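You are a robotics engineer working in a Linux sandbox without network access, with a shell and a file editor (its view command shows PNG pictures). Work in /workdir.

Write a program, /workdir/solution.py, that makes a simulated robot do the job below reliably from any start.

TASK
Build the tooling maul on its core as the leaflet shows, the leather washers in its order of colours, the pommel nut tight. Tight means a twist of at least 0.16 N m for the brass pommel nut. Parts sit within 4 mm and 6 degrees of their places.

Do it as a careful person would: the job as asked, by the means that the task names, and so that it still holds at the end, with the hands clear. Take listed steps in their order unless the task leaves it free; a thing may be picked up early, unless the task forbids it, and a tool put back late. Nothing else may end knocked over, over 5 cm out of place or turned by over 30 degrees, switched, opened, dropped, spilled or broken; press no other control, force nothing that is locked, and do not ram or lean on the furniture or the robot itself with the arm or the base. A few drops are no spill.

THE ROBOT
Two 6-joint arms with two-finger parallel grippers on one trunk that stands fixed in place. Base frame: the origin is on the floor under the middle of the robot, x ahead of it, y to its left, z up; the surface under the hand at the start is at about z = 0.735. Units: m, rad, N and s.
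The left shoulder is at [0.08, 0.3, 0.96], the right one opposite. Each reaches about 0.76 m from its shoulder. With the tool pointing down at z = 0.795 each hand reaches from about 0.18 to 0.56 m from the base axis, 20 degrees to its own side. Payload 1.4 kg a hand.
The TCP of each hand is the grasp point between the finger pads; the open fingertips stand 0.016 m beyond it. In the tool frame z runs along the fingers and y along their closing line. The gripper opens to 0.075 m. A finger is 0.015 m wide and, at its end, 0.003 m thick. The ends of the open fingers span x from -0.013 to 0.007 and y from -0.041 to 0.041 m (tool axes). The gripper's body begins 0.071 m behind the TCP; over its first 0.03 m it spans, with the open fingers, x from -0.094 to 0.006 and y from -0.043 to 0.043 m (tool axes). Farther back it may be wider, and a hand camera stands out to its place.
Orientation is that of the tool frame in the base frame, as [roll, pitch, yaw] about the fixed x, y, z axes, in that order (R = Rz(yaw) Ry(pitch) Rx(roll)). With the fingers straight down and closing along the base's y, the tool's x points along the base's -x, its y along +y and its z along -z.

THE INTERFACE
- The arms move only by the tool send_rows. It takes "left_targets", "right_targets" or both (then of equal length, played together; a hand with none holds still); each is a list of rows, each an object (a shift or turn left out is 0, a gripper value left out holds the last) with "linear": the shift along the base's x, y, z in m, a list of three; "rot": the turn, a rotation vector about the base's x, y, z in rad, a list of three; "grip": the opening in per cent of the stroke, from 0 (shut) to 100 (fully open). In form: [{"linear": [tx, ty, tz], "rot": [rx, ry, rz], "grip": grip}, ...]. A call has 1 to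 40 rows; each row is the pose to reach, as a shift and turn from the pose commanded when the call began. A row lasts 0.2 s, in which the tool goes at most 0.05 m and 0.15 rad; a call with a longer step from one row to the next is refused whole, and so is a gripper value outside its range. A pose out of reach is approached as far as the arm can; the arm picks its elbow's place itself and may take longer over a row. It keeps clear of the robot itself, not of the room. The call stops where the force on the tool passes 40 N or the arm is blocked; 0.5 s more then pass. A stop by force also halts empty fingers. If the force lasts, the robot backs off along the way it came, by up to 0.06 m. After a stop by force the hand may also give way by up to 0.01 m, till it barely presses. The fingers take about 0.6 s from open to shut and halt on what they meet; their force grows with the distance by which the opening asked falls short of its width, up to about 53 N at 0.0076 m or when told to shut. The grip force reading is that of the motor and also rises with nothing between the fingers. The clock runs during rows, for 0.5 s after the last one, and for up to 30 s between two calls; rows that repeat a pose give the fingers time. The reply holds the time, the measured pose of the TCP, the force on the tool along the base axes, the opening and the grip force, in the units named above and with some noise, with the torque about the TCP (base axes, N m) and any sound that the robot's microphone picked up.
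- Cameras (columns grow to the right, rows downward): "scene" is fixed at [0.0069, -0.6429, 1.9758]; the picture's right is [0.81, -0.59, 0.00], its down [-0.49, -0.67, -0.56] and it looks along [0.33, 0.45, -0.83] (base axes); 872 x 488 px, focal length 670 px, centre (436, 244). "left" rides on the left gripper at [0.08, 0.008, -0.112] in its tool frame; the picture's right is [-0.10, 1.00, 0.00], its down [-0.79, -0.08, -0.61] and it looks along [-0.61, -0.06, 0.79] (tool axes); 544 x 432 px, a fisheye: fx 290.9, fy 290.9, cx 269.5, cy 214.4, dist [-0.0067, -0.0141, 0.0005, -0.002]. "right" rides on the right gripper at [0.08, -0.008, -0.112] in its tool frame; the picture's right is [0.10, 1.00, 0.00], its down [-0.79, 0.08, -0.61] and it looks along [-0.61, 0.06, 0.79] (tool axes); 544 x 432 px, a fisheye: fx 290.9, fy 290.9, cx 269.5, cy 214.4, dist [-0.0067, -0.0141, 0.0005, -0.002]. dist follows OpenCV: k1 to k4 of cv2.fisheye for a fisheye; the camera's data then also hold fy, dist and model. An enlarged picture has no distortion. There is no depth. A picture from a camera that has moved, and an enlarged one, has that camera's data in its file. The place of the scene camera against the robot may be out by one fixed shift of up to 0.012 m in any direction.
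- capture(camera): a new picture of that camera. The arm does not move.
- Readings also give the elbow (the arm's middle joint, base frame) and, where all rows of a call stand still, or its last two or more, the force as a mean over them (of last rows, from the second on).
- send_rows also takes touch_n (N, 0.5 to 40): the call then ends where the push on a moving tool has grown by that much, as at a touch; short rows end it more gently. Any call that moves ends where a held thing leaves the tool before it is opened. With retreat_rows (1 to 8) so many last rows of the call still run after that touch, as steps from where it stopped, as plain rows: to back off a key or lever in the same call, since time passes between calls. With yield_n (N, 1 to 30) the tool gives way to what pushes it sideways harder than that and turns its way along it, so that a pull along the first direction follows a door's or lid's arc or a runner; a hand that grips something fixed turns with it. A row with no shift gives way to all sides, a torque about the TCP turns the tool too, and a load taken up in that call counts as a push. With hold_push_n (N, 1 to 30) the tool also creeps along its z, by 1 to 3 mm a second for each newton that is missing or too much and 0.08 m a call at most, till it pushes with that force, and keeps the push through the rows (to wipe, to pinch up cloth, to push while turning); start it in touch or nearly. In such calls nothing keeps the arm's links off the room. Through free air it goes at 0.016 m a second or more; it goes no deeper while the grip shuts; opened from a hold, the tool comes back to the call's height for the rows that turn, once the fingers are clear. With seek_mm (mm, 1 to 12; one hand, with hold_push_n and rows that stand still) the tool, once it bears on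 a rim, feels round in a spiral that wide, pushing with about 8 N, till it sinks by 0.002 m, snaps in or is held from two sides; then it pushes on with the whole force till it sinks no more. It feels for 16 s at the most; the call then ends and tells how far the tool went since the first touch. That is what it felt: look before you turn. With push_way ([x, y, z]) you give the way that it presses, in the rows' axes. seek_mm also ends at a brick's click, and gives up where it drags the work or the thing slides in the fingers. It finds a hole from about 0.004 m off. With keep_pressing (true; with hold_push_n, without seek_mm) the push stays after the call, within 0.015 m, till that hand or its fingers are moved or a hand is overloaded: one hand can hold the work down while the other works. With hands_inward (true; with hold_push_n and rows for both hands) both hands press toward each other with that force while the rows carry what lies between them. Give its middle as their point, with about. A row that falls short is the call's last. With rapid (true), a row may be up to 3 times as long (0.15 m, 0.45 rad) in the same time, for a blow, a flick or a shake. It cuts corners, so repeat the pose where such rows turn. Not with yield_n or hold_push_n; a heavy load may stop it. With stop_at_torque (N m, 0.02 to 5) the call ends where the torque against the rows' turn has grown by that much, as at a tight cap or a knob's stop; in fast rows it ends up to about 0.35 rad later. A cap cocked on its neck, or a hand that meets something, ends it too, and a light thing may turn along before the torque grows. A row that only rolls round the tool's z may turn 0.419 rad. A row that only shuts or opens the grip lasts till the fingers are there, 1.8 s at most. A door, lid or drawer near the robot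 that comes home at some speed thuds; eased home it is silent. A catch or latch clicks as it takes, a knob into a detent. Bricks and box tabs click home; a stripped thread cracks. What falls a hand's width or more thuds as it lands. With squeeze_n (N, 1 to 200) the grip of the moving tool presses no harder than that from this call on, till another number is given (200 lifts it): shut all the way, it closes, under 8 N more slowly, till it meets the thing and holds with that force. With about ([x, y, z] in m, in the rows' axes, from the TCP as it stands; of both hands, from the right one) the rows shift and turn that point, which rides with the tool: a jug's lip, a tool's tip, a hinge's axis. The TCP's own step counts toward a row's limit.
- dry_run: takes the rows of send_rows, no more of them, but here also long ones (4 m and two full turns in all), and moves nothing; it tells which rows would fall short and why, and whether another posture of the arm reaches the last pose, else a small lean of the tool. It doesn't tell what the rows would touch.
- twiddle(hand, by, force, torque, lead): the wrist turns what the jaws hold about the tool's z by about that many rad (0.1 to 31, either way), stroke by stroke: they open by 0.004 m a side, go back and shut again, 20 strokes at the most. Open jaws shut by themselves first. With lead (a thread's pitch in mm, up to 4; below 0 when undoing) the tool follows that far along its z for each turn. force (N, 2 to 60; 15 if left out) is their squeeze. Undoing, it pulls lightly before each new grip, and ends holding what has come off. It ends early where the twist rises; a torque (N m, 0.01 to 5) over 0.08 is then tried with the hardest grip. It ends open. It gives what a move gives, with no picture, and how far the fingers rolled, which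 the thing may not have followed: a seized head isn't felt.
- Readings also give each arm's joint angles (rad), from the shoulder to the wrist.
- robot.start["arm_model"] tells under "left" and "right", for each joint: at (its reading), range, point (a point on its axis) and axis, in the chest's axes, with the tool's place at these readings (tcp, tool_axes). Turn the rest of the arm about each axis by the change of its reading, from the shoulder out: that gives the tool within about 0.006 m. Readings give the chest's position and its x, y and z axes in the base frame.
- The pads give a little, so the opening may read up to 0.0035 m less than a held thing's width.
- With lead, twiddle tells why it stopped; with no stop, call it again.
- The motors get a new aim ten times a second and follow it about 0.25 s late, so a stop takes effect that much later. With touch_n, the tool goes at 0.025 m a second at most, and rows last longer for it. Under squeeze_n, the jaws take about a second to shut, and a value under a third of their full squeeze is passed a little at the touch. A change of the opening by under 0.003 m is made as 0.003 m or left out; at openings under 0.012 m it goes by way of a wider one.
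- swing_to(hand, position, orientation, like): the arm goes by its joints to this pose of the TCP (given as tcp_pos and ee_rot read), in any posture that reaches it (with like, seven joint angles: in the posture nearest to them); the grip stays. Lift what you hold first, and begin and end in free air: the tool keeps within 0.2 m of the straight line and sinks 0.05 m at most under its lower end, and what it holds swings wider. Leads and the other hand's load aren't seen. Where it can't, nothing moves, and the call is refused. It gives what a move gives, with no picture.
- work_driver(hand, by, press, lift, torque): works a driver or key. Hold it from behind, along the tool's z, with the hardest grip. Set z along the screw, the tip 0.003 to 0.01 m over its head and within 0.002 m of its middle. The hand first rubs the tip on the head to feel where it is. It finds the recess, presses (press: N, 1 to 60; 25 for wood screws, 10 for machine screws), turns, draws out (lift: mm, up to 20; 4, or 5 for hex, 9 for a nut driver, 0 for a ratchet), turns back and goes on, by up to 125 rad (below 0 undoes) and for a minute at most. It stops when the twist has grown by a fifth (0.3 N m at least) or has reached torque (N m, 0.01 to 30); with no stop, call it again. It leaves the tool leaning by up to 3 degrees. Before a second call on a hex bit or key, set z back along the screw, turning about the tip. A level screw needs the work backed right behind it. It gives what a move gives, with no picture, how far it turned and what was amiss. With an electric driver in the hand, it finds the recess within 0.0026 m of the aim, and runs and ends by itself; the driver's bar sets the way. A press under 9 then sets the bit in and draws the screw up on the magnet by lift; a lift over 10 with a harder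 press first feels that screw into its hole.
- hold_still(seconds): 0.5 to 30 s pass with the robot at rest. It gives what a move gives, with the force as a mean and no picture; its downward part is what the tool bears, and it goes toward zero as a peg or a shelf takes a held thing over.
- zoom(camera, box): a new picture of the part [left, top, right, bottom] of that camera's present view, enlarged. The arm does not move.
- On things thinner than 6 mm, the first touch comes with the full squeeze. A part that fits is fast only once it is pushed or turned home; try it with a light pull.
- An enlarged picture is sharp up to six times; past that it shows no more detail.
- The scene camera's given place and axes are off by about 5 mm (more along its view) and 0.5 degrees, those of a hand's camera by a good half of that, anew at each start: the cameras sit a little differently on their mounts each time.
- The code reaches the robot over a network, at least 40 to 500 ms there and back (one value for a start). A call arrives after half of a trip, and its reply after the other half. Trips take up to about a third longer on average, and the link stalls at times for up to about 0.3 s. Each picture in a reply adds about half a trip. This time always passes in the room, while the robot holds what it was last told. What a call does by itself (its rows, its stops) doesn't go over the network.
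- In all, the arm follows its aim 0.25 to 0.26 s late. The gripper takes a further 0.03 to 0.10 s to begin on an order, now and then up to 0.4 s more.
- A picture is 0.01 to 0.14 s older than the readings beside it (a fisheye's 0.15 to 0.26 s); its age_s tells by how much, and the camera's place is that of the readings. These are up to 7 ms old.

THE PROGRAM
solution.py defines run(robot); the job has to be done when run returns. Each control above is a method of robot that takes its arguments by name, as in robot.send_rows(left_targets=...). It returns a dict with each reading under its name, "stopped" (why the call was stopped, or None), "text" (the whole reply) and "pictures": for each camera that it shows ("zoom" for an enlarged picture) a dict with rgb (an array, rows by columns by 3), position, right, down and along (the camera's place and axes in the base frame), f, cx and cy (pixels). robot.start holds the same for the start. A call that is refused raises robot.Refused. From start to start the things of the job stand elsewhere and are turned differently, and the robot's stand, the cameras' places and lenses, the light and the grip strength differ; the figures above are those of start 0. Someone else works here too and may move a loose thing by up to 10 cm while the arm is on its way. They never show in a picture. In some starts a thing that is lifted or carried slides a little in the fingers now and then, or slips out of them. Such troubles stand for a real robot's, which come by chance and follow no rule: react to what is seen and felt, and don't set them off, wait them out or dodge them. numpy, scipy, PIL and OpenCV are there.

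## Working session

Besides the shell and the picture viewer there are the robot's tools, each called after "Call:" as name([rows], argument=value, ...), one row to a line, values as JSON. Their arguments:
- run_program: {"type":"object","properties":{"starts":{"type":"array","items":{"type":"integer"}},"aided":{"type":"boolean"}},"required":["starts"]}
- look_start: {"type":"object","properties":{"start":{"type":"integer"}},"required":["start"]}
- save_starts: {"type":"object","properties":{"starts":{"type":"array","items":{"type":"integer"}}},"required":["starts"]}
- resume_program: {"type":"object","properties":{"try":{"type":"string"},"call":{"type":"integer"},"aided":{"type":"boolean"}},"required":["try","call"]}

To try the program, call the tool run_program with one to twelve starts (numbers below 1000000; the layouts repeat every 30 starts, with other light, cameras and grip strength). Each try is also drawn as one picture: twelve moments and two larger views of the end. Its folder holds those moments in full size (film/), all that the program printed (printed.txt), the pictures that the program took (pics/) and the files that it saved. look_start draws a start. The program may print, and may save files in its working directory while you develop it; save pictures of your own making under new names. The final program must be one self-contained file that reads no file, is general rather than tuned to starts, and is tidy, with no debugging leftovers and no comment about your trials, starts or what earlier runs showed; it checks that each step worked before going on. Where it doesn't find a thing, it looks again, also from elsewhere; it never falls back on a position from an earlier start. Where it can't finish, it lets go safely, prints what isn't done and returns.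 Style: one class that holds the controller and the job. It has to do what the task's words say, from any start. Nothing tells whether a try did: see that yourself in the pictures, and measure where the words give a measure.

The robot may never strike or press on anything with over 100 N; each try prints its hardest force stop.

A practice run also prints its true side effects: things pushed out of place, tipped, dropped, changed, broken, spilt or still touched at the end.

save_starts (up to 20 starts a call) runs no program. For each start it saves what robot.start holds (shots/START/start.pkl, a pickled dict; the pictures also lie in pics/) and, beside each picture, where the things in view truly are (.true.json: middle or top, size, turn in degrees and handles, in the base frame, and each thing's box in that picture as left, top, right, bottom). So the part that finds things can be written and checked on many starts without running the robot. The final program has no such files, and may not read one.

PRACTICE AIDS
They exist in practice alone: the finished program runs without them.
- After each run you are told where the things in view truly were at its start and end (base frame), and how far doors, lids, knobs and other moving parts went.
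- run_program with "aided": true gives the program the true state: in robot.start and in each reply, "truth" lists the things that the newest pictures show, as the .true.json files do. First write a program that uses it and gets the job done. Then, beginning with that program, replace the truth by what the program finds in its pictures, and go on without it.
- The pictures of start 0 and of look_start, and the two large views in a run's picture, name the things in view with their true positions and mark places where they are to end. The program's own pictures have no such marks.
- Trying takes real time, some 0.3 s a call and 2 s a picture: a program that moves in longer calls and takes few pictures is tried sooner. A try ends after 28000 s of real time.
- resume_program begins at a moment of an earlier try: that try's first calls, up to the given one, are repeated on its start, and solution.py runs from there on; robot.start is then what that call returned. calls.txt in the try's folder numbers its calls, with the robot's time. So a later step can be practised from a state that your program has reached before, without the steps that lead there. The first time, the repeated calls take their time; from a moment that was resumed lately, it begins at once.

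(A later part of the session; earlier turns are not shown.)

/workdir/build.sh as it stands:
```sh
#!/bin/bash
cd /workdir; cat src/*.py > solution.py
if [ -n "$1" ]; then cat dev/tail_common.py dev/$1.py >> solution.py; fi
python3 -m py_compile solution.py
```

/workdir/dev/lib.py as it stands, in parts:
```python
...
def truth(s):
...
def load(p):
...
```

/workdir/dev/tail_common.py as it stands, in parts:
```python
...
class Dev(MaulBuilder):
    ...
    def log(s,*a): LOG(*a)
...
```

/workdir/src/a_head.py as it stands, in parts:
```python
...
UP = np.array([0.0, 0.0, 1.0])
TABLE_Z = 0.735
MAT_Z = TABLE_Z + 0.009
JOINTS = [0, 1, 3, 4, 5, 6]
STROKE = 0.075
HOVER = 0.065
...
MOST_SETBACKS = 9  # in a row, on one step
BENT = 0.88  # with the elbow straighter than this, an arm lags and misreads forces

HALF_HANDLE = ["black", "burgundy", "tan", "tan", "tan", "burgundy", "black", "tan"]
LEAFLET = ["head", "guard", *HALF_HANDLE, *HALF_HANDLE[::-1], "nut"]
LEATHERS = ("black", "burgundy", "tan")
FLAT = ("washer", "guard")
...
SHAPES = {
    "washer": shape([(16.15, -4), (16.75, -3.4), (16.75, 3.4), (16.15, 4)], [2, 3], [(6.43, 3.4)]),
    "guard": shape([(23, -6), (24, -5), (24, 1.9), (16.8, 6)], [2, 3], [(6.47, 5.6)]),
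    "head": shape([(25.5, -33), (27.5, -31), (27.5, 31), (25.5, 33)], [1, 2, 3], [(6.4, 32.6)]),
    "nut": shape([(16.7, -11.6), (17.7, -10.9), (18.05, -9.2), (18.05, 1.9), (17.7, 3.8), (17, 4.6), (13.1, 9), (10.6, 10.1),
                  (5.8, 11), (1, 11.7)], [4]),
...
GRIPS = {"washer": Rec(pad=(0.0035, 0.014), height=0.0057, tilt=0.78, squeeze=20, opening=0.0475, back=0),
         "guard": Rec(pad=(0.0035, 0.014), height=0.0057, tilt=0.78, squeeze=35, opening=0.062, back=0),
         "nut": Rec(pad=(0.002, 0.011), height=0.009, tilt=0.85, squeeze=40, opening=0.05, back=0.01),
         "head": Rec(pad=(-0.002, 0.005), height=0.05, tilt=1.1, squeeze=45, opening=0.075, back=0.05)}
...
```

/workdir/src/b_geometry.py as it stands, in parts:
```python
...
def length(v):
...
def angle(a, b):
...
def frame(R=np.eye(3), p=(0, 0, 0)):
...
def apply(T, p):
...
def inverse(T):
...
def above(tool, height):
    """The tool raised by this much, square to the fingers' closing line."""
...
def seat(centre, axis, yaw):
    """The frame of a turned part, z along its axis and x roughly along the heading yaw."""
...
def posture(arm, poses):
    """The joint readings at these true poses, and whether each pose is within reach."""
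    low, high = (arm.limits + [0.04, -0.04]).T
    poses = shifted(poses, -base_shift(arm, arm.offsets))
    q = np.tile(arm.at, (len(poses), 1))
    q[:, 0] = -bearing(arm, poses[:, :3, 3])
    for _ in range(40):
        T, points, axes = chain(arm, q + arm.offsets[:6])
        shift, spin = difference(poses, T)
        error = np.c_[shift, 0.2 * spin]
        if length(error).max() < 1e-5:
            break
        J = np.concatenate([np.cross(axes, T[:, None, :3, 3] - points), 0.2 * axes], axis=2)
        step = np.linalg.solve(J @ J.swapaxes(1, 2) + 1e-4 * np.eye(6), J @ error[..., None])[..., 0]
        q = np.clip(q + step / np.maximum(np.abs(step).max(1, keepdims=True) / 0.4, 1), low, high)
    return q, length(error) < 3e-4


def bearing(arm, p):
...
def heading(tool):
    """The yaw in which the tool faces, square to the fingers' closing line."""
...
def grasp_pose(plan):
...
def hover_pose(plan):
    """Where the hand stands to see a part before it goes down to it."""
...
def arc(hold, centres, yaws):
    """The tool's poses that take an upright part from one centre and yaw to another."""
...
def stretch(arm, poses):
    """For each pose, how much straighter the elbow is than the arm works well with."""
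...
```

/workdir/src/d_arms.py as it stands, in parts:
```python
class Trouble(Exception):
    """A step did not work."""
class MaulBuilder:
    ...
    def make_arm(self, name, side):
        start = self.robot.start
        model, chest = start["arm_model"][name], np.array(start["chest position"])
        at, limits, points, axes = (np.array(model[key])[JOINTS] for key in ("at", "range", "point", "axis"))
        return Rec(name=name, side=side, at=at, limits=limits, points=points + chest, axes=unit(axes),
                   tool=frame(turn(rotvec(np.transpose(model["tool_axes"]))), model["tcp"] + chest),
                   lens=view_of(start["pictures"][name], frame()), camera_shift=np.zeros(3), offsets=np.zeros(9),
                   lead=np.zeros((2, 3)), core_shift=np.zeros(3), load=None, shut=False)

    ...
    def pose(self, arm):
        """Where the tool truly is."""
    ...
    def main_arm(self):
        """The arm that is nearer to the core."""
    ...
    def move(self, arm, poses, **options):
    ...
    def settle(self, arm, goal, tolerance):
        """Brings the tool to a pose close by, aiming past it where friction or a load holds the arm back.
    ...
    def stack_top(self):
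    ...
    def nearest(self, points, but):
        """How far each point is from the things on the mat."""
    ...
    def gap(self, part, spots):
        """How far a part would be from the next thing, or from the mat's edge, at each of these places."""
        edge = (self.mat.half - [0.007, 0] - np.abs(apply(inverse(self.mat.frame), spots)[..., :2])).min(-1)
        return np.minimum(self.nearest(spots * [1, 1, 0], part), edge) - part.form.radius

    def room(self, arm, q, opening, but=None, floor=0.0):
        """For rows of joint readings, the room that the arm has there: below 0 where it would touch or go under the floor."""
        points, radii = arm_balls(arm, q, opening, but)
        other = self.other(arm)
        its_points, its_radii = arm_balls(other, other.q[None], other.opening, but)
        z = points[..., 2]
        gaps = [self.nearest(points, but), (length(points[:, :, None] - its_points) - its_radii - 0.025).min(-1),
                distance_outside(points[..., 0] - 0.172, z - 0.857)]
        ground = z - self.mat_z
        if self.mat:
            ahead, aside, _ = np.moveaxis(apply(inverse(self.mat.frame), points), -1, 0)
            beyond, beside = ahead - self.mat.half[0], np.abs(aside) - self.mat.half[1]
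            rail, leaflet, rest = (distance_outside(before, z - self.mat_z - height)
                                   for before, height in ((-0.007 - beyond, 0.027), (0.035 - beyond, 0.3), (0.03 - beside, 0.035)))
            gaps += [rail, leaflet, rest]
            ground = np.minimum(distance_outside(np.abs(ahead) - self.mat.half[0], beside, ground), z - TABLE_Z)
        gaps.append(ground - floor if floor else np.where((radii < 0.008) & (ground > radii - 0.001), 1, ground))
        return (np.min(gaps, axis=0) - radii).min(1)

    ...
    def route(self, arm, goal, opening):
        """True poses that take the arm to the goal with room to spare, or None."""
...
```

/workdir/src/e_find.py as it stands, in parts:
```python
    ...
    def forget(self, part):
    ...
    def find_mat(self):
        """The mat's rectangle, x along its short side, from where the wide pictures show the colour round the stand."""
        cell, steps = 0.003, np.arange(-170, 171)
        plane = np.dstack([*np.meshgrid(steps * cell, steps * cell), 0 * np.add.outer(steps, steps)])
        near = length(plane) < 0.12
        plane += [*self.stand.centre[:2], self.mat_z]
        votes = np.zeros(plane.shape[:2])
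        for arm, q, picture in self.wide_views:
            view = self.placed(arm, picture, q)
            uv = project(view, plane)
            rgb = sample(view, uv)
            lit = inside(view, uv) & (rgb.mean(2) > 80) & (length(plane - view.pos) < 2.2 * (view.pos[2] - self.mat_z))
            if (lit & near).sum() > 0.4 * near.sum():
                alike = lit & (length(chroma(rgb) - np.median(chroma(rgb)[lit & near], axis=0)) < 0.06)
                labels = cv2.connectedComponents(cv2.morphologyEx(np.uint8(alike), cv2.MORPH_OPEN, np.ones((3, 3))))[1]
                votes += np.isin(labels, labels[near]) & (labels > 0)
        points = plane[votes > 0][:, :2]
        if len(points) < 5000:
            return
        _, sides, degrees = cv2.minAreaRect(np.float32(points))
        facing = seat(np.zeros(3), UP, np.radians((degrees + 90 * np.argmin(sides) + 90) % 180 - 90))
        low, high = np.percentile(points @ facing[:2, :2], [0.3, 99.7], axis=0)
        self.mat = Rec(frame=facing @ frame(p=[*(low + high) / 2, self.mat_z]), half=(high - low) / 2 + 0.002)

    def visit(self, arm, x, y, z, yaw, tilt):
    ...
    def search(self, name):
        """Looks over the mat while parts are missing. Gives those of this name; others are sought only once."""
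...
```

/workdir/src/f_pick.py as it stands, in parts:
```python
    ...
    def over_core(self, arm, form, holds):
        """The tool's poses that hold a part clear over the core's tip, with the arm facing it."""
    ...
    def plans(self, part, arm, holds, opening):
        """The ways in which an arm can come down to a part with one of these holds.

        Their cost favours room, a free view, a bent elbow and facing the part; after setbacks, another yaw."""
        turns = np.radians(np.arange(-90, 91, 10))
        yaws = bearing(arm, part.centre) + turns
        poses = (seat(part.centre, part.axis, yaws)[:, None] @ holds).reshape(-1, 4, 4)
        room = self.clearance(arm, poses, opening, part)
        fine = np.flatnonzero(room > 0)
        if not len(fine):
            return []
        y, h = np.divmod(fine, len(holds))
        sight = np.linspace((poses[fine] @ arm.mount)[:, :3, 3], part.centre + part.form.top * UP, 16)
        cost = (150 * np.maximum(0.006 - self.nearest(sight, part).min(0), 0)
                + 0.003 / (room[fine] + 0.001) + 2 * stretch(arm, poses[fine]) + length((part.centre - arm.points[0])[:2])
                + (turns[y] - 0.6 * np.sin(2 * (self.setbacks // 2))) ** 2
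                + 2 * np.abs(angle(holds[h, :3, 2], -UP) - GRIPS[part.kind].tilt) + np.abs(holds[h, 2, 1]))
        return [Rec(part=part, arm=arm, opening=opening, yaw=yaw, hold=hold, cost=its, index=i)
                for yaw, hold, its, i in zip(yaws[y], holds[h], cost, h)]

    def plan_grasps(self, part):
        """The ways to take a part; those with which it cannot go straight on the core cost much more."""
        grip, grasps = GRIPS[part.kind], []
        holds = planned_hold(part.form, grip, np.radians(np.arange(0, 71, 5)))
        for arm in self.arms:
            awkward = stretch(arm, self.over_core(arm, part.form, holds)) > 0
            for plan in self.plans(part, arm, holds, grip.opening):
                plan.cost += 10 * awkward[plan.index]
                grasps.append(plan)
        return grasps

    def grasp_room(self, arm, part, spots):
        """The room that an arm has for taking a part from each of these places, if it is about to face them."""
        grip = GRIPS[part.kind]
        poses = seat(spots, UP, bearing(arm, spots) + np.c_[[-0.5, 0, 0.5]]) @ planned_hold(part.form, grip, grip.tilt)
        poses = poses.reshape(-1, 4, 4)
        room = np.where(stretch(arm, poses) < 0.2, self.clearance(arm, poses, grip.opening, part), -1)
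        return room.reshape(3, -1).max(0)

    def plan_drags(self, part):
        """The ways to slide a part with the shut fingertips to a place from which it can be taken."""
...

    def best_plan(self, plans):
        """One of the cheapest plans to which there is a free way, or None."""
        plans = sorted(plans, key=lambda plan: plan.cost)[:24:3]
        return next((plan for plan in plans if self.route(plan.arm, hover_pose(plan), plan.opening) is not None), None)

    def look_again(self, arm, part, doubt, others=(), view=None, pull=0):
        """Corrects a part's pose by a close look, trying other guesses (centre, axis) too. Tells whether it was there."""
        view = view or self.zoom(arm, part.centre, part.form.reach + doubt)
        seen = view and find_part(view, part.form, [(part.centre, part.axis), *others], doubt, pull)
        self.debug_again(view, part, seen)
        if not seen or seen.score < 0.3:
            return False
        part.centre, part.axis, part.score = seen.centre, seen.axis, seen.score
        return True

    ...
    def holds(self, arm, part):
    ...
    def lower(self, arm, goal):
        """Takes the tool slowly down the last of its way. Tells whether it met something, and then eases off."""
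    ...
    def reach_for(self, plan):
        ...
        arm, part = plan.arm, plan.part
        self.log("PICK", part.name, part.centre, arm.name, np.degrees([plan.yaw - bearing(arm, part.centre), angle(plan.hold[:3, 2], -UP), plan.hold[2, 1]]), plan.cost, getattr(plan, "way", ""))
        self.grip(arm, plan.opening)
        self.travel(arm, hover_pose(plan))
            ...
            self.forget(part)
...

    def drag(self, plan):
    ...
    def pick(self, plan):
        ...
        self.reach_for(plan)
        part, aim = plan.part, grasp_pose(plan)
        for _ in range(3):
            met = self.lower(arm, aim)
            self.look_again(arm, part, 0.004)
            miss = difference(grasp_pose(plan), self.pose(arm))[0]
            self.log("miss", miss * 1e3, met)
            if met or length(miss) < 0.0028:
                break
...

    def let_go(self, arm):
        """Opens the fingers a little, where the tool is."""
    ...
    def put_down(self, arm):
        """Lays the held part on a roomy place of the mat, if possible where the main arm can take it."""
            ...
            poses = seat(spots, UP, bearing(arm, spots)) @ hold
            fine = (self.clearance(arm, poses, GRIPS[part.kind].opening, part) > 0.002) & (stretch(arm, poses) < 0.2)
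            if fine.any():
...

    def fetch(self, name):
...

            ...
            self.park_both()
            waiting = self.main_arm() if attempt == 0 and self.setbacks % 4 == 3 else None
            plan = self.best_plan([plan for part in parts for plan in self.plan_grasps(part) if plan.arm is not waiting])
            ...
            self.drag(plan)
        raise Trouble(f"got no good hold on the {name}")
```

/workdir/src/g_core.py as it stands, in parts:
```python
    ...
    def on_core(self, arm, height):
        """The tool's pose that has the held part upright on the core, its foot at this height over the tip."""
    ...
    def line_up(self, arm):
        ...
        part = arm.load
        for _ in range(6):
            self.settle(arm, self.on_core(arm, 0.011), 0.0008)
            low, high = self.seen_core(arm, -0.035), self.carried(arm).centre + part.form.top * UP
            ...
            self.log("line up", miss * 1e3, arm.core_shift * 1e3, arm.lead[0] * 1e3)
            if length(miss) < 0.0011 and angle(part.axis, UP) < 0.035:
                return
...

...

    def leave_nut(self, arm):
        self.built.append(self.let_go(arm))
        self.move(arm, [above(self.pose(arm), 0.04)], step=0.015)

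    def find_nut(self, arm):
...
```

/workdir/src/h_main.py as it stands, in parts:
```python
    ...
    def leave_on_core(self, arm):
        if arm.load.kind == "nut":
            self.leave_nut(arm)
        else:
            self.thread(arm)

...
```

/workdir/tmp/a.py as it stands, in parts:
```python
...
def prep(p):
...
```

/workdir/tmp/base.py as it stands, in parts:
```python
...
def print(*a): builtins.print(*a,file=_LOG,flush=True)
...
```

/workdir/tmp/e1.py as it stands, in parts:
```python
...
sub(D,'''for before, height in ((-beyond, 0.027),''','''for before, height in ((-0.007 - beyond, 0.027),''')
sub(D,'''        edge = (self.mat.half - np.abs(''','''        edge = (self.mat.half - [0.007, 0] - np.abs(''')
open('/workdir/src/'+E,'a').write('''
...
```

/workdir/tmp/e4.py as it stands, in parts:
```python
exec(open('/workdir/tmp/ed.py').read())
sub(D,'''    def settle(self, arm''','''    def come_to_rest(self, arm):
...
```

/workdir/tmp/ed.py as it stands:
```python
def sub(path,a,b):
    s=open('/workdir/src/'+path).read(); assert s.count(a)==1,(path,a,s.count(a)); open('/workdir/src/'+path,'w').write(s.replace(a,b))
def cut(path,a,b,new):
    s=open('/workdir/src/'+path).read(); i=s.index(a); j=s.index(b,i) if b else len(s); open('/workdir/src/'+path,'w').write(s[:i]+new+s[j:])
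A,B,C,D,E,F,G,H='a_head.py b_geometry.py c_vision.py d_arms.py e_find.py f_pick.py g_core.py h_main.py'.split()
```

```bash
cd /workdir; cat > tmp/el.py <<'E'
import re,glob,pickle,numpy as np
np.set_printoptions(precision=1,suppress=True,linewidth=200)
rows=[]
for d in sorted(glob.glob('runs/03[678]_start*')+glob.glob('runs/041_start*')):
    try: R={r['call']:r for r in pickle.load(open(d+'/recs.pkl','rb'))}
    except Exception: continue
    txt=open(d+'/log.txt').read().split('\nPICK ')[1:]
    for blk in txt:
        L=blk.split('\n'); c=np.array(re.search(r'\[([^\]]*)\]',L[0]).group(1).split(),float); drag=L[0].count('[')>2
        el=[];seen=[];tr=''
        for l in L[1:]:
            if l.startswith('  send'):
                r=R[int(l.split()[1])]
                if r['load']: break
                el.append(r['q'][2])
            if l.startswith('again') and float(l.split()[-1])>.4: seen.append(np.array(re.search(r'\[([^\]]*)\]',l).group(1).split(),float))
            if l.startswith('TROUBLE'): tr=l[8:50]; break
        if seen and el: rows.append((min(el),np.hypot(*(seen[0]-c)[:2])*1e3,len(el),d[5:],L[0].split()[0],c,drag,tr))
a=np.array([r[:3] for r in rows])
for lo,hi in ((0,.5),(.5,.6),(.6,.7),(.7,.8),(.8,.9),(.9,1),(1,1.2),(1.2,3)):
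    m=(a[:,0]>=lo)&(a[:,0]<hi); print(lo,hi,m.sum(),a[m,1].mean().round(1) if m.any() else '',a[m,1].max(initial=0).round(1),a[m,2].mean().round(1) if m.any() else '')
for r in sorted(rows,key=lambda r:r[0])[:32]: print(round(r[0],2),round(r[1],1),r[2],r[3],r[4],r[5]*1e3,r[6],r[7])
E
python3 tmp/el.py; cat dev/lib.py | head -30; cat tmp/a.py | head -20
```

```text
0 0.5 7 10.2 24.9 7.3
0.5 0.6 3 6.8 12.7 6.7
0.6 0.7 4 5.9 8.5 7.5
0.7 0.8 15 6.9 9.7 6.5
0.8 0.9 14 5.7 8.9 6.3
0.9 1 13 3.3 6.4 5.9
1 1.2 26 3.4 6.4 5.7
1.2 3 535 2.3 15.8 5.8
0.21 24.9 11 041_start77 black [ 515.5 -187.8  747.9] False the left arm was stopped: stopped in row 2
0.3 12.3 8 041_start47 black [ 515.5 -187.5  748. ] False 
0.35 14.6 7 041_start47 black [ 515.5 -187.5  748. ] False the fingers did not get down to the black
0.35 5.1 5 037_start52 tan [530.  -14.7 747.7] False 
0.35 4.1 6 041_start61 nut [643.8   2.7 756.4] False 
0.42 4.0 7 037_start48 tan [630.9  13.1 747.4] True 
0.44 6.3 7 038_start50 tan [579.5 123.  747.8] False 
0.51 12.7 7 038_start50 guard [ 599.  -113.   749.8] False the fingers missed the guard
0.55 3.9 7 037_start52 tan [635.9  -6.9 747.2] False 
0.58 3.7 6 041_start62 black [656.7  65.5 747.8] False 
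0.61 5.9 6 037_start51 burgundy [568.8  44.8 746.5] False 
0.61 8.5 9 037_start50 guard [ 598.  -112.5  749.8] False 
0.64 4.8 7 038_start55 tan [574.2  48.7 747.6] True 
0.66 4.3 8 038_start57 tan [572.4 140.7 747.8] True 
0.7 6.8 6 037_start52 burgundy [606.3 -82.7 747.7] False 
0.7 3.4 5 037_start54 tan [724.8 187.5 753.4] False 
0.71 5.1 8 041_start66 tan [578.6 -27.3 747.7] True 
0.71 9.3 6 041_start77 guard [625.9  -4.4 749.9] False 
0.72 9.7 6 041_start80 guard [606.3 -92.2 749.7] False 
0.72 9.2 5 036_start40 tan [622.2 -17.9 747.7] False 
0.74 9.1 8 041_start77 nut [596.4 115.  756.8] False 
0.74 3.1 6 036_start39 tan [577.4  79.8 747.6] False 
0.75 7.2 7 041_start47 nut [596.6 115.  756.6] False 
0.76 4.4 8 041_start80 nut [643.4  22.1 755.3] False 
0.76 9.1 6 038_start47 guard [626.5  -2.4 749.9] False 
0.77 6.3 6 037_start52 black [ 470.  -217.8  747.7] False 
0.78 9.4 6 041_start47 guard [626.1  -2.4 750. ] False 
0.78 8.9 6 037_start47 guard [626.4  -2.5 748.5] False 
0.79 2.7 8 038_start50 guard [ 603.  -122.1  749.8] False 
0.82 8.6 6 037_start52 black [ 546.7 -143.1  747.7] False 
0.83 7.9 7 038_start50 nut [643.4  21.3 755.4] False 
0.83 7.6 6 041_start65 tan [597.8 -39.4 751.8] False 
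import sys,time,pickle,json,glob,os
exec(''.join(open(f).read() for f in sorted(glob.glob('/workdir/src/*.py'))))
exec(open('/workdir/dev/tail_common.py').read().replace("open('log.txt','w')","sys.stdout"))
def truth(s):
    T={}
    for f in glob.glob(f'/workdir/shots/{s%30}/pics/*.true.json'):
        for t in json.load(open(f))['things']: T[tuple(t['centre'])]=t
    return list(T.values())
def state(run):
    b=MaulBuilder.__new__(MaulBuilder); b.__dict__.update(pickle.load(open(run+'/state.pkl','rb'))); return b
def scatter(x,y,title='',W=300,H=240,cols=None):
    im=np.full((H,W,3),255,np.uint8); x=np.asarray(x,float); y=np.asarray(y,float)
    lo=np.array([min(x.min(),0),min(y.min(),0)]); hi=np.array([max(x.max(),0),max(y.max(),0)]); sp=hi-lo+1e-9
    f=lambda a,b:(int(10+(a-lo[0])/sp[0]*(W-20)),int(H-10-(b-lo[1])/sp[1]*(H-50)))
    cv2.line(im,f(0,lo[1]),f(0,hi[1]),(200,200,200)); cv2.line(im,f(lo[0],0),f(hi[0],0),(200,200,200))
    for i,(a,b) in enumerate(zip(x,y)): cv2.circle(im,f(a,b),2,cols[i] if cols is not None else (200,0,0),-1)
    cv2.putText(im,title,(2,12),0,.42,(0,0,0)); cv2.putText(im,f'x {lo[0]:.3g}..{hi[0]:.3g} y {lo[1]:.3g}..{hi[1]:.3g}',(2,28),0,.42,(0,0,0))
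    return im
def load(p):
    b=MaulBuilder.__new__(MaulBuilder); b.__dict__.update(pickle.load(open('/workdir/runs/'+p+'.pkl','rb'))); return b
def zooms(run,b):
    """yields (file, arm, rec, make_view) for each saved zoom"""
    recs=pickle.load(open(f'/workdir/runs/{run}/recs.pkl','rb')); own=[b.arms[r['arm']=='right'] for r in recs]
    cams=np.array([(r['read']@a.mount)[:3,3] for r,a in zip(recs,own)])
    for f in sorted(glob.glob(f'/workdir/runs/{run}/pics/*_zoom.json'),key=lambda f:int(os.path.basename(f).split('_')[0])):
        j=json.load(open(f)); i=length(cams-j['position']).argmin()
        def make(f=f,j=j,i=i):
            v=b.placed(own[i],{**j,'rgb':cv2.imread(f[:-4]+'png')[:,:,::-1]},recs[i]['q']); return v
        yield f,own[i],recs[i],make
exec(open('/workdir/dev/lib.py').read())
def prep(p):
    b=load(p); b.setbacks=0
    for a in b.arms:
        T=b.station(a,.2*a.side,.28,.93,.4); a.q=posture(a,T[None])[0][0]; a.read=chain(a,a.q[None])[0][0]; a.shut=False
    return b
def show(b,p):
    g=b.best_plan(b.plan_grasps(p))
    if g: return 'g' if g.cost<10 else 'h'
    pl=b.best_plan(b.plan_drags(p))
    return '-' if not pl else 'D' if abs(pl.hold[2,1])<.1 else 'R'
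b=prep('033_start35/state14')
for kind in ('washer',):
  p=[q for q in b.parts if q.kind==kind][0]; b2=prep('033_start35/state14'); b2.parts=[p]; p.axis=UP
  for x in (0.57,0.58):
    row=''
    for y in np.arange(-0.12,0.04,0.02):
        p.centre=np.array([x,y,b.mat_z+p.form.foot])
        row+=show(b2,p) if b2.gap(p,p.centre)>-0.002 else ' '
    print(kind,x,row,flush=True)
```

```bash
cd /workdir; awk '/^BUILT 7/{f=1} f' runs/041_start47/log.txt | sed '/could not line/q' | grep -v "^  send" | cut -c1-130 | tail -24; echo ...; awk '/^NOTE pull/{f=1} f' runs/041_start47/log.txt | head -14 | cut -c1-250; echo ...; awk '/^BUILT 18/{f=1} f' runs/041_start80/log.txt | grep -E "PICK|miss|TROUB|^fit|touch|push" | head -20 | cut -c1-170
```

```text
miss [-0.3148  0.8583 -1.1425] None
again 71 burgundy [ 0.4142 -0.1689  0.7896] d [-0.6 -0.1  0.8] 0.8 tilt 1.1 0.83
hold error [ 1.1023 -0.0035  0.3023] [ 0.5851 -0.1235 -0.0006]
again 72 burgundy [0.5021 0.1079 1.0186] d [ 0.5 -0.2 -0.2] 0.0 tilt 0.1 0.84
again: no view
again 73 burgundy [0.502  0.1064 1.0047] d [0.3 0.2 0. ] 0.0 tilt 0.3 0.8
core 74 -1.61 0.64
line up [0.7918 1.7084 0.1464] [ 1.7462 -2.4867 -0.1699] [0. 0. 0.]
again 75 burgundy [0.5014 0.1032 1.005 ] d [-0.  -1.1  0.5] 0.1 tilt 0.1 0.76
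core 76 0.3 0.65
line up [ 0.0872 -1.7928  0.2614] [ 1.8741 -2.2157 -0.1699] [-0.647  -0.4159  0.2981]
again 77 burgundy [0.5006 0.1055 1.0035] d [-0.7  0.7 -1.7] 0.2 tilt 0.3 0.74
core 78 1.6 0.55
line up [-1.3867 -0.8843 -0.3038] [ 2.5708 -0.7759 -0.1699] [-0.647  -0.4159  0.2981]
again 79 burgundy [0.5032 0.1066 1.0051] d [0.8 0.1 0.9] 0.1 tilt 0.2 0.75
core 80 0.06 0.65
line up [1.1182 0.1507 0.34  ] [ 2.5977 -0.7222 -0.1699] [ 0.0414  1.0208 -0.4122]
again 81 burgundy [0.5016 0.1072 1.0041] d [-0.2  0.2 -0. ] 0.1 tilt 0.3 0.79
core 82 -0.76 0.67
line up [-0.0625  1.4338 -0.0883] [ 2.2563 -1.4043 -0.1699] [-0.7031  0.8694  0.2128]
again 83 burgundy [0.5018 0.1057 1.0053] d [ 0.8 -0.2  0.5] 0.2 tilt 0.1 0.77
core 84 -1.18 0.67
line up [0.6563 1.0169 0.3898] [ 1.7352 -2.4642 -0.1699] [-0.4383 -0.0799  0.7153]
TROUBLE could not line the burgundy up with the core
...
NOTE pull 0.0014
  send 1005 l [0.4998 0.1142 1.005 ] err [1.3 0.3 1.2] [-0.1  0.2  0.2] F [ 4.  -0.6 -0.1] M [-0.03, 0.0, 0.04] w 0.0346 t 1447.8 
  send 1006 l [0.5013 0.1144 1.0068] err [1.5 0.1 1.7] [-0.1 -0.2  0.1] F [ 0.6 -0.8 -0.6] M [0.02, 0.0, 0.04] w 0.0494 t 1449.2 
  send 1007 l [0.5357 0.1046 1.0569] err [0. 0. 0.] [0. 0. 0.] F [ 1.4 -0.3 -1. ] M [0.02, 0.08, 0.04] w 0.0494 t 1450.9 row 5 (row 5: the arm can't take that pose from this posture; short by 0.008 m and 0.017 rad)
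TROUBLE the left arm was stopped: row 5 (row 5: the arm can't take that pose from this posture; short by 0.008 m and 0.017 rad)
  send 1008 l [0.5369 0.1041 1.0592] err [ 1.4 -0.5  2.1] [-0.1 -0.5  0. ] F [ 2.7 -0.5 -0.2] M [0.05, 0.08, 0.03] w 0.0494 t 1452.4 
  send 1009 r [ 0.3366 -0.357   0.9301] err [-0. -0. -0.] [-0. -0. -0.] F [ 0.6  0.1 -0.6] M [-0.03, 0.03, -0.01] w 0.0155 t 1453.8 
SCREW left [ 41.652 -83.348] 60.0
  send 1010 l [0.3357 0.3534 0.9314] err [ 1.1 -1.5  1.4] [ 0.9  0.2 -0.6] F [-0.1 -0.2 -1.9] M [0.0, 0.01, 0.0] w 0.0494 t 1458.3 
  send 1012 l [0.3371 0.3539 0.9331] err [ 2.6 -1.   3. ] [ 1.  -0.1 -0.7] F [ 0.1  0.  -2.6] M [0.02, -0.02, 0.0] w 0.0494 t 1460.3 
  send 1013 l [0.5013 0.1168 1.0343] err [0.4 0.8 3.2] [-0.2 -0.7  1. ] F [1.3 0.8 0.2] M [0.02, 0.07, 0.0] w 0.0494 t 1465.4 
again 224 nut [0.5002 0.1046 0.9961] d [-1.7 -4.5 -2.4] 1.1 tilt 0.1 0.57
  send 1016 l [0.5006 0.111  1.0018] err [ 1.4 -0.5  3.2] [-0.4 -0.9  0.3] F [5.4 0.4 0.6] M [-0.01, 0.01, 0.01] w 0.0494 t 1468.6 
again 225 nut [0.4998 0.104  0.9958] d [-0.4 -0.6 -0.3] 1.1 tilt 0.2 0.59
...
PICK nut [0.6434 0.0221 0.7553] right [ 0. 50.  0.] 1.0172 
fit 205 nut OK [0.6465 0.0261 0.7621] 0.55 z6.8 t0.7 [0.39 0.64] True
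miss [ -1.5515   0.0627 -14.2677] stopped in row 5 (right hand): the force on the tool changed by as much as was asked; the commanded pose now lies on the row's line, as 
TROUBLE the fingers did not get down to the nut
PICK nut [0.6434 0.0221 0.7553] right [ 0. 50.  0.] 1.084 
fit 208 nut OK [0.6464 0.0257 0.7621] 0.52 z6.8 t0.9 [0.38 0.61] True
miss [ -0.434   -0.4482 -13.4602] stopped in row 4 (right hand): the force on the tool changed by as much as was asked; the commanded pose now lies on the row's line, as 
TROUBLE the fingers did not get down to the nut
PICK nut [0.6434 0.0221 0.7553] left [40. 50.  0.] 1.1819 
fit 211 nut OK [0.646  0.0196 0.7602] 0.58 z4.9 t0.9 [0.35 0.59] True
miss [-2.8922  2.2569 -1.0776] None
miss [-1.2991  1.5837  1.1134] None
```

```bash
cd /workdir; awk '/^BUILT 18/{f=1} f' runs/041_start80/log.txt | head -16 | cut -c1-150; grep "^calib" runs/041_start80/log.txt | tail -1; python3 - <<'E'
import cv2,glob,json,numpy as np
d='/workdir/runs/041_start80/pics/'
fs=sorted(glob.glob(d+'*_right.json')+glob.glob(d+'*_zoom.json'),key=lambda f:int(f.split('/')[-1].split('_')[0]))
out=[]
for f in fs[-140:]:
    j=json.load(open(f)); p=np.array(j['position'])
    if 0.5<p[0]<0.58 and -0.08<p[1]<0.0 and p[2]<0.88: out.append(f)
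print([f[-14:] for f in out])
ims=[cv2.resize(cv2.imread(f[:-4]+'png'),(480,480) if 'zoom' in f else (604,480))[::-1,::-1] for f in out[:4]]
cv2.imwrite('/workdir/tmp/v.png',np.hstack(ims))
E
```

```text
BUILT 18 call 922 cpu 151
  send 923 l [0.3351 0.356  0.9301] err [0.9 0.5 0. ] [-0.1  0.2 -0.2] F [2.4 0.9 1.1] M [-0.01, -0.02, -0.03] w 0.047 t 1315.8 
PICK nut [0.6434 0.0221 0.7553] right [ 0. 50.  0.] 1.0172 
  send 925 r [ 0.3349 -0.3555  0.9305] err [0.6 0.2 0.5] [0.  0.  0.1] F [-1.3  0.2 -0.6] M [0.03, 0.01, -0.01] w 0.0502 t 1318.4 
  send 926 r [0.6278 0.014  0.827 ] err [-0.8  0.2  0.7] [-0.1  0.6  0. ] F [-5.6 -2.6  1.2] M [0.0, 0.06, -0.01] w 0.0502 t 1323.8 
fit 205 nut OK [0.6465 0.0261 0.7621] 0.55 z6.8 t0.7 [0.39 0.64] True
  send 933 r [0.6416 0.0224 0.8358] err [1.1 0.2 2.8] [ 0.  -0.3  0. ] F [-5.4 -3.2 -0.1] M [0.02, -0.01, -0.01] w 0.0502 t 1328.8 
  send 934 r [0.6409 0.0227 0.782 ] err [0.7 0.2 2. ] [-0.1 -0.1  0. ] F [2.2 1.5 3.6] M [-0.06, -0.1, -0.07] w 0.0502 t 1331.9 
again 206 nut [0.646  0.0268 0.762 ] d [-0.5  0.7 -0. ] 0.4 tilt 0.9 0.62
  send 936 r [0.6415 0.0222 0.782 ] err [0. 0. 0.] [0. 0. 0.] F [2.  2.2 2.1] M [-0.13, -0.03, -0.07] w 0.0502 t 1333.9 stopped in row 5 (right hand):
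  send 937 r [0.6417 0.022  0.7823] err [ 0.2 -0.2 -0.7] [0.1 0.1 0. ] F [-4.  -1.4  1.6] M [-0.02, -0.14, -0.13] w 0.0502 t 1335.0 
again 207 nut [0.6464 0.0256 0.7621] d [ 0.5 -1.2  0. ] 0.1 tilt 1.0 0.63
miss [ -1.5515   0.0627 -14.2677] stopped in row 5 (right hand): the force on the tool changed by as much as was asked; the commanded pose now lies on
TROUBLE the fingers did not get down to the nut
  send 939 l [0.3349 0.3556 0.93  ] err [-0.  -0.   0.1] [-0. -0.  0.] F [-2.1 -0.4 -1.7] M [0.02, -0.01, -0.02] w 0.047 t 1336.9 
  send 940 r [0.6417 0.022  0.7823] err [ 0.  0. -0.] [-0.  0. -0.] F [-4.3 -1.7  2.3] M [-0.02, -0.09, -0.1] w 0.0502 t 1338.4 
calib [ 0.8 -0.5  0.5  2.5  2.3  3.2 -0.8 -0.2  2.2] [ 0.2 -0.4  1.5 -2.  -0.3  0.6  0.8  0.2  0.9] 0.7437 19 [0.4998 0.108  0.7546] (array([0.5043, 0.108 ]), array([0.1805, 0.368 ])) cpu 74.3
['/992_zoom.json', '993_right.json', '/994_zoom.json', '/995_zoom.json', '/996_zoom.json', '/999_zoom.json', '1002_zoom.json', '1011_zoom.json', '012_right.json', '1013_zoom.json', '1014_zoom.json', '1015_zoom.json', '1020_zoom.json', '1024_zoom.json', '1045_zoom.json', '1047_zoom.json', '1049_zoom.json', '1053_zoom.json']
```

View /workdir/tmp/v.png

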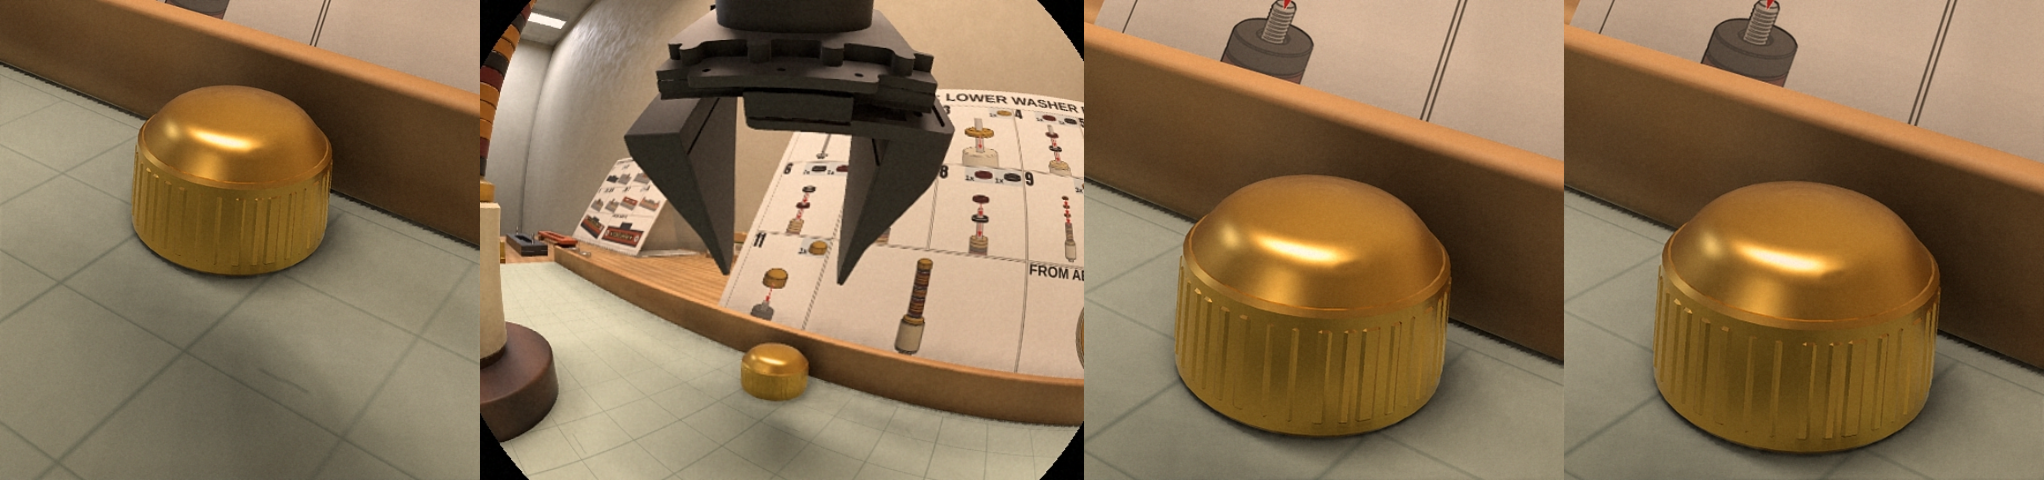

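```bash
cd /workdir; cat > tmp/m.py <<'E'
exec(open('/workdir/dev/lib.py').read())
for d in sorted(glob.glob('/workdir/runs/03[678]_start*')+glob.glob('/workdir/runs/041_start*')):
    try: b=load(d.split('/')[-1]+'/state0')
    except Exception as e: continue
    s=apply(inverse(b.mat.frame),b.stand.centre); n=int(d.split('start')[1])
    far=max(apply(inverse(b.mat.frame),np.array(t['centre']))[0]-s[0]+t['size'][0]/2 for t in truth(n) if 'washer' in t['name'] or 'guard' in t['name']) if truth(n) else 0
    print(d[-11:],'front',round((-b.mat.half[0]-s[0])*1e3),'back',round((b.mat.half[0]-s[0])*1e3),'sides',round((-b.mat.half[1]-s[1])*1e3),round((b.mat.half[1]-s[1])*1e3),'yaw',round(np.degrees(np.arctan2(b.mat.frame[1,0],b.mat.frame[0,0])),1),'farthest',round(far*1e3))
E
python3 tmp/m.py
```

```text
036_start39 front -176 back 171 sides -368 368 yaw -0.3 farthest 160
036_start40 front -176 back 170 sides -368 371 yaw 0.0 farthest 166
036_start41 front -176 back 170 sides -368 368 yaw 0.0 farthest 160
036_start42 front -176 back 170 sides -367 369 yaw -0.4 farthest 165
036_start43 front -176 back 167 sides -368 368 yaw 0.0 farthest 155
036_start44 front -176 back 170 sides -368 368 yaw 0.0 farthest 153
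036_start45 front -176 back 171 sides -367 369 yaw -0.7 farthest 154
036_start54 front -174 back 172 sides -369 367 yaw -45.0 farthest 156
037_start46 front -176 back 170 sides -368 368 yaw 0.0 farthest 139
037_start47 front -176 back 170 sides -368 371 yaw 0.0 farthest 149
037_start48 front -176 back 170 sides -368 371 yaw 0.0 farthest 163
037_start49 front -176 back 181 sides -367 370 yaw -0.7 farthest 162
037_start50 front -173 back 170 sides -368 371 yaw 0.0 farthest 161
037_start51 front -175 back 170 sides -368 368 yaw -0.3 farthest 159
037_start52 front -176 back 170 sides -368 368 yaw 0.0 farthest 144
037_start54 front -174 back 172 sides -369 367 yaw -45.0 farthest 155
038_start47 front -176 back 170 sides -368 371 yaw 0.0 farthest 149
038_start50 front -173 back 170 sides -368 371 yaw 0.0 farthest 161
038_start53 front -176 back 170 sides -371 368 yaw 0.0 farthest 164
038_start55 front -176 back 167 sides -371 368 yaw 0.0 farthest 151
038_start56 front -176 back 170 sides -371 368 yaw 0.0 farthest 156
038_start57 front -176 back 170 sides -368 368 yaw 0.0 farthest 166
038_start58 front -176 back 170 sides -368 371 yaw 0.0 farthest 164
038_start59 front -176 back 170 sides -371 368 yaw 0.0 farthest 136
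041_start47 front -176 back 170 sides -368 371 yaw 0.0 farthest 150
041_start61 front -175 back 171 sides -368 368 yaw -0.3 farthest 142
041_start62 front -176 back 170 sides -371 368 yaw 0.0 farthest 157
041_start65 front -176 back 169 sides -368 368 yaw 0.5 farthest 166
041_start66 front -176 back 170 sides -368 371 yaw 0.0 farthest 164
041_start77 front -176 back 170 sides -368 368 yaw 0.0 farthest 149
041_start79 front -176 back 170 sides -368 371 yaw 0.0 farthest 161
041_start80 front -176 back 185 sides -368 368 yaw 0.0 farthest 161
```

```bash
cd /workdir; cat > tmp/e5.py <<'E'
exec(open('/workdir/tmp/ed.py').read())
sub(A,'''BENT = 0.88  # with the elbow straighter than this, an arm lags and misreads forces
''','''BENT = 0.88  # with the elbow straighter than this, an arm lags and misreads forces
STRAIN = 0.12  # so much straighter still is borne without need
STRAIGHTEST = 0.42  # beyond this the arm cannot hold its pose
''')
sub(A,'MAT_Z = TABLE_Z + 0.009\n','MAT_Z = TABLE_Z + 0.009\nMAT_DEPTH = 0.335  # from its front edge to the rail, with a margin\n')
sub(D,'''        return Rec(name=name, side=side''','''        limits[2, 0] = STRAIGHTEST
        return Rec(name=name, side=side''')
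sub(B,'''    for _ in range(40):
        T, points''','''    for n in range(40):
        T, points''')
sub(B,'''0.2 * axes], axis=2)
''','''0.2 * axes], axis=2)
        if n > 30:
            J *= ((low < q) & (q < high))[..., None]
''')
sub(B,'''    """The joint readings at these true poses, and whether each pose is within reach."""''','''    """The joint readings at these true poses, or as near as the joints' ranges allow; and whether each pose is reached."""''')
sub(D,'((-0.007 - beyond, 0.027), (0.035 - beyond, 0.3),','((-beyond, 0.027), (0.042 - beyond, 0.3),')
sub(D,'(self.mat.half - [0.007, 0] - np.abs(','(self.mat.half - np.abs(')
sub(E,'''[0.3, 99.7], axis=0)
''','''[0.3, 99.7], axis=0)
        high[0] = min(high[0], low[0] + MAT_DEPTH)
''')
cut(F,'        sight = np.linspace((poses[fine]','    def plan_grasps','''        sight = np.linspace((poses[fine] @ arm.mount)[:, :3, 3], part.centre + part.form.top * UP, 16)
        straight = stretch(arm, poses[fine])
        cost = (150 * np.maximum(0.006 - self.nearest(sight, part).min(0), 0) + 0.003 / (room[fine] + 0.001)
                + 2 * straight + 20 * np.maximum(straight - STRAIN, 0) + length((part.centre - arm.points[0])[:2])
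                + (turns[y] - 0.6 * np.sin(2 * (self.setbacks // 2))) ** 2
                + 2 * np.abs(angle(holds[h, :3, 2], -UP) - GRIPS[part.kind].tilt) + np.abs(holds[h, 2, 1]))
        return [Rec(part=part, arm=arm, opening=opening, yaw=yaws[y[i]], hold=holds[h[i]], index=h[i], cost=cost[i],
                    strained=straight[i] > STRAIN, way=None) for i in range(len(fine))]

''')
sub(F,'np.where(stretch(arm, poses) < 0.2, self.clearance','np.where(stretch(arm, poses) < STRAIN, self.clearance')
sub(F,'> 0.002) & (stretch(arm, poses) < 0.2)','> 0.002) & (stretch(arm, poses) < STRAIN)')
cut(F,'    def best_plan(self','    def look_again','''    def best_plan(self, plans, strained):
        """One of the cheapest plans to which there is a free way, or None."""
        plans = sorted((plan for plan in plans if plan.strained == strained), key=lambda plan: plan.cost)[:24:3]
        return next((plan for plan in plans if self.route(plan.arm, hover_pose(plan), plan.opening) is not None), None)

    def choose(self, parts, waiting):
        """The best way to take one of these parts, else to slide it; with a straining arm only if need be."""
        grasps = [plan for part in parts for plan in self.plan_grasps(part) if plan.arm is not waiting]
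        plan = self.best_plan(grasps, False)
        if not plan:
            drags = [plan for part in parts for plan in self.plan_drags(part)]
            plan = self.best_plan(drags, False) or self.best_plan(grasps, True) or self.best_plan(drags, True)
        if not plan:
            raise Trouble(f"cannot get at the {parts[0].name}")
        return plan

''')
cut(F,'            waiting = self.main_arm()','        raise Trouble(f"got no good hold','''            plan = self.choose(parts, self.main_arm() if attempt == 0 and self.setbacks % 4 == 3 else None)
            if plan.way is not None:
                self.drag(plan)
                continue
            self.pick(plan)
            if stretch(plan.arm, self.over_core(plan.arm, plan.part.form, plan.part.hold[None]))[0] < 0.15:
                return plan.arm
            self.put_down(plan.arm)
''')
sub(F,'getattr(plan, "way", ""))','plan.strained, "" if plan.way is None else plan.way)')
sub(F,'''        part, aim = plan.part, grasp_pose(plan)
        for _ in range(3):
            met = self.lower(arm, aim)
''','''        part, aim, idle = plan.part, grasp_pose(plan), arm.force[2]
        for _ in range(3):
            met = self.lower(arm, aim) or arm.force[2] > idle + 8
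''')
sub(F,'''            if met or length(miss) < 0.0028:''','''            if met or length(miss * [0.7, 0.7, 1]) < 0.0028:''')
sub(G,'''        for _ in range(6):
            self.settle(arm, self.on_core(arm, 0.011), 0.0008)''','''        for tolerance in np.linspace(0.0011, 0.0022, 6):
            self.settle(arm, self.on_core(arm, 0.011), 0.0008)''')
sub(G,'if length(miss) < 0.0011 and','if length(miss) < tolerance and')
sub(G,'''    def leave_nut(self, arm):
        self.built.append(self.let_go(arm))
        self.move(arm, [above(self.pose(arm), 0.04)], step=0.015)
''','''    def clear_nut(self, arm):
        """Turns the open hand round the nut till it faces the core, and lifts it."""
        centre, yaw = self.built[-1].centre, heading(self.pose(arm))
        way = arc(inverse(seat(centre, UP, yaw)) @ self.pose(arm), [centre, centre], [yaw, bearing(arm, centre)])
        self.move(arm, [*way, above(way[-1], 0.04)], step=0.03)
''')
sub(G,'''                self.move(arm, [above(self.pose(arm), 0.04)], step=0.015)
                return''','''                self.clear_nut(arm)
                return''')
sub(H,'''            self.leave_nut(arm)
''','''            self.built.append(self.let_go(arm))
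            self.clear_nut(arm)
''')
E
python3 tmp/e5.py; ./build.sh t_all
cat > tmp/off.py <<'E'
exec(open('/workdir/tmp/a.py').read().split("def show")[0])
def fix(b):
    for a in b.arms: a.limits[2,0]=STRAIGHTEST
    h=min(b.mat.half[0],MAT_DEPTH/2+.002); b.mat.frame=b.mat.frame@frame(p=[h-b.mat.half[0],0,0]); b.mat.half[0]=h
    for p in b.parts: p.form=SHAPES[p.kind]; p.centre[2]=max(p.centre[2],b.mat_z+p.form.foot)
runs={}
for d in sorted(glob.glob('/workdir/runs/0[34]*_start*/state0.pkl')): runs[int(d.split('start')[1].split('/')[0])%30]=d.split('runs/')[1][:-4]
want=[int(a) for a in sys.argv[1:]]
for n in want:
    if n not in runs: print(n,'none'); continue
    b=prep(runs[n]); fix(b); out=''; t0=time.process_time()
    for name in LEAFLET[len(b.built):]:
        s=''
        for att in range(5):
            parts=[p for p in b.parts if p.name==name]
            if not parts: s+='?'; break
            try: pl=b.choose(parts,None)
            except Trouble: s+='-'+str(parts[0].centre[:2]); pl=Rec(part=parts[0]); break
            p=pl.part
            if pl.way is not None:
                s+=('D' if p.kind in FLAT else 'P')+'!'*int(pl.strained); p.centre=p.centre+pl.way; p.axis=UP; continue
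            if pl.cost<10 or stretch(pl.arm,b.over_core(pl.arm,p.form,pl.hold[None]))[0]<.15: s+='g'+'!'*int(pl.strained); break
            s+='h'+'!'*int(pl.strained); break
        if parts:
            p=pl.part; b.forget(p); p.centre=np.r_[b.stand.centre[:2],b.stack_top()+p.form.foot]; p.axis=UP; b.built.append(p)
        out+=s+' '
    print(n,runs[n][:11],out,round(time.process_time()-t0),flush=True)
E
export OMP_NUM_THREADS=1; (python3 tmp/off.py $(seq 0 2 29) > tmp/o1.txt 2>&1 & python3 tmp/off.py $(seq 1 2 29) > tmp/o2.txt 2>&1; wait); cat tmp/o1.txt tmp/o2.txt | sort -n
```

```text
0 033_start30 g g g g g g g g g g g g g g g g g g g  26
1 041_start61 g g g g g g g g g g g g g g g g g g -[0.6438 0.0027]  28
2 041_start62 g g g g g g g g g g g g g g g g g g h  28
3 033_start33 g g g g g g g g g g g g g g g g g g g  28
4 032_start34 g g g g g g g g g g g g g g g g g g g  22
5 041_start65 g g g g g g g g g g g g g g g Dg g g g  27
6 041_start66 g g g g g g g g g g g g g g g Dg g g g  25
7 032_start37 g g g g g g g g g g g g g g g g g g g  25
8 033_start38 g g g g g g g g g g g g g g g g g g g  24
9 036_start39 g g g g g g g g g g g g g g g g g g g  23
10 036_start40 g g g g g g g g g g g g g g g g g g g  24
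11 036_start41 g g g g g g g g g g g g g g g g g g g  24
12 036_start42 g g g g g g g g g g g g g g g g g g g  22
13 036_start43 g g g g g g g g g g g g g g g g g g g  22
14 036_start44 g g g g g g g g g g g g g g g g g g g  23
15 036_start45 g g g g g g g g g g g g g g g g g Dg g  25
16 037_start46 g g g g g g g g g g g g g g g g g g g  25
17 041_start77 g g g g g g g g g g g g g g g g g h g  31
18 037_start48 g g g g g g g g g g g g g g Dg ? g g g  22
19 041_start79 g g g g g g g g g g g g g g g g g g g  23
20 041_start80 g h g g g g g g g g g g g g g h g g g  24
21 037_start51 g g g g g g g g g g g g g g g g g g g  22
22 037_start52 g g g g g g g g g g g g g g g h h h g  24
23 038_start53 g g g g g g g g g g g g g g g g g g g  26
24 037_start54 g g g g g g g g g g g g g Dg Dg Dg g g g  41
25 038_start55 g g g g g g g g g g g g g g g Dg g g g  27
26 038_start56 g g g g g g g g g g g g g g g g g g g  23
27 038_start57 g g g g g g g g g g g g g g g Dg g g g  29
28 038_start58 g g g g g g g g g g g g g g g Dg g g g  26
29 038_start59 g g g g g g g g g g g g g g g g g g g  23
```

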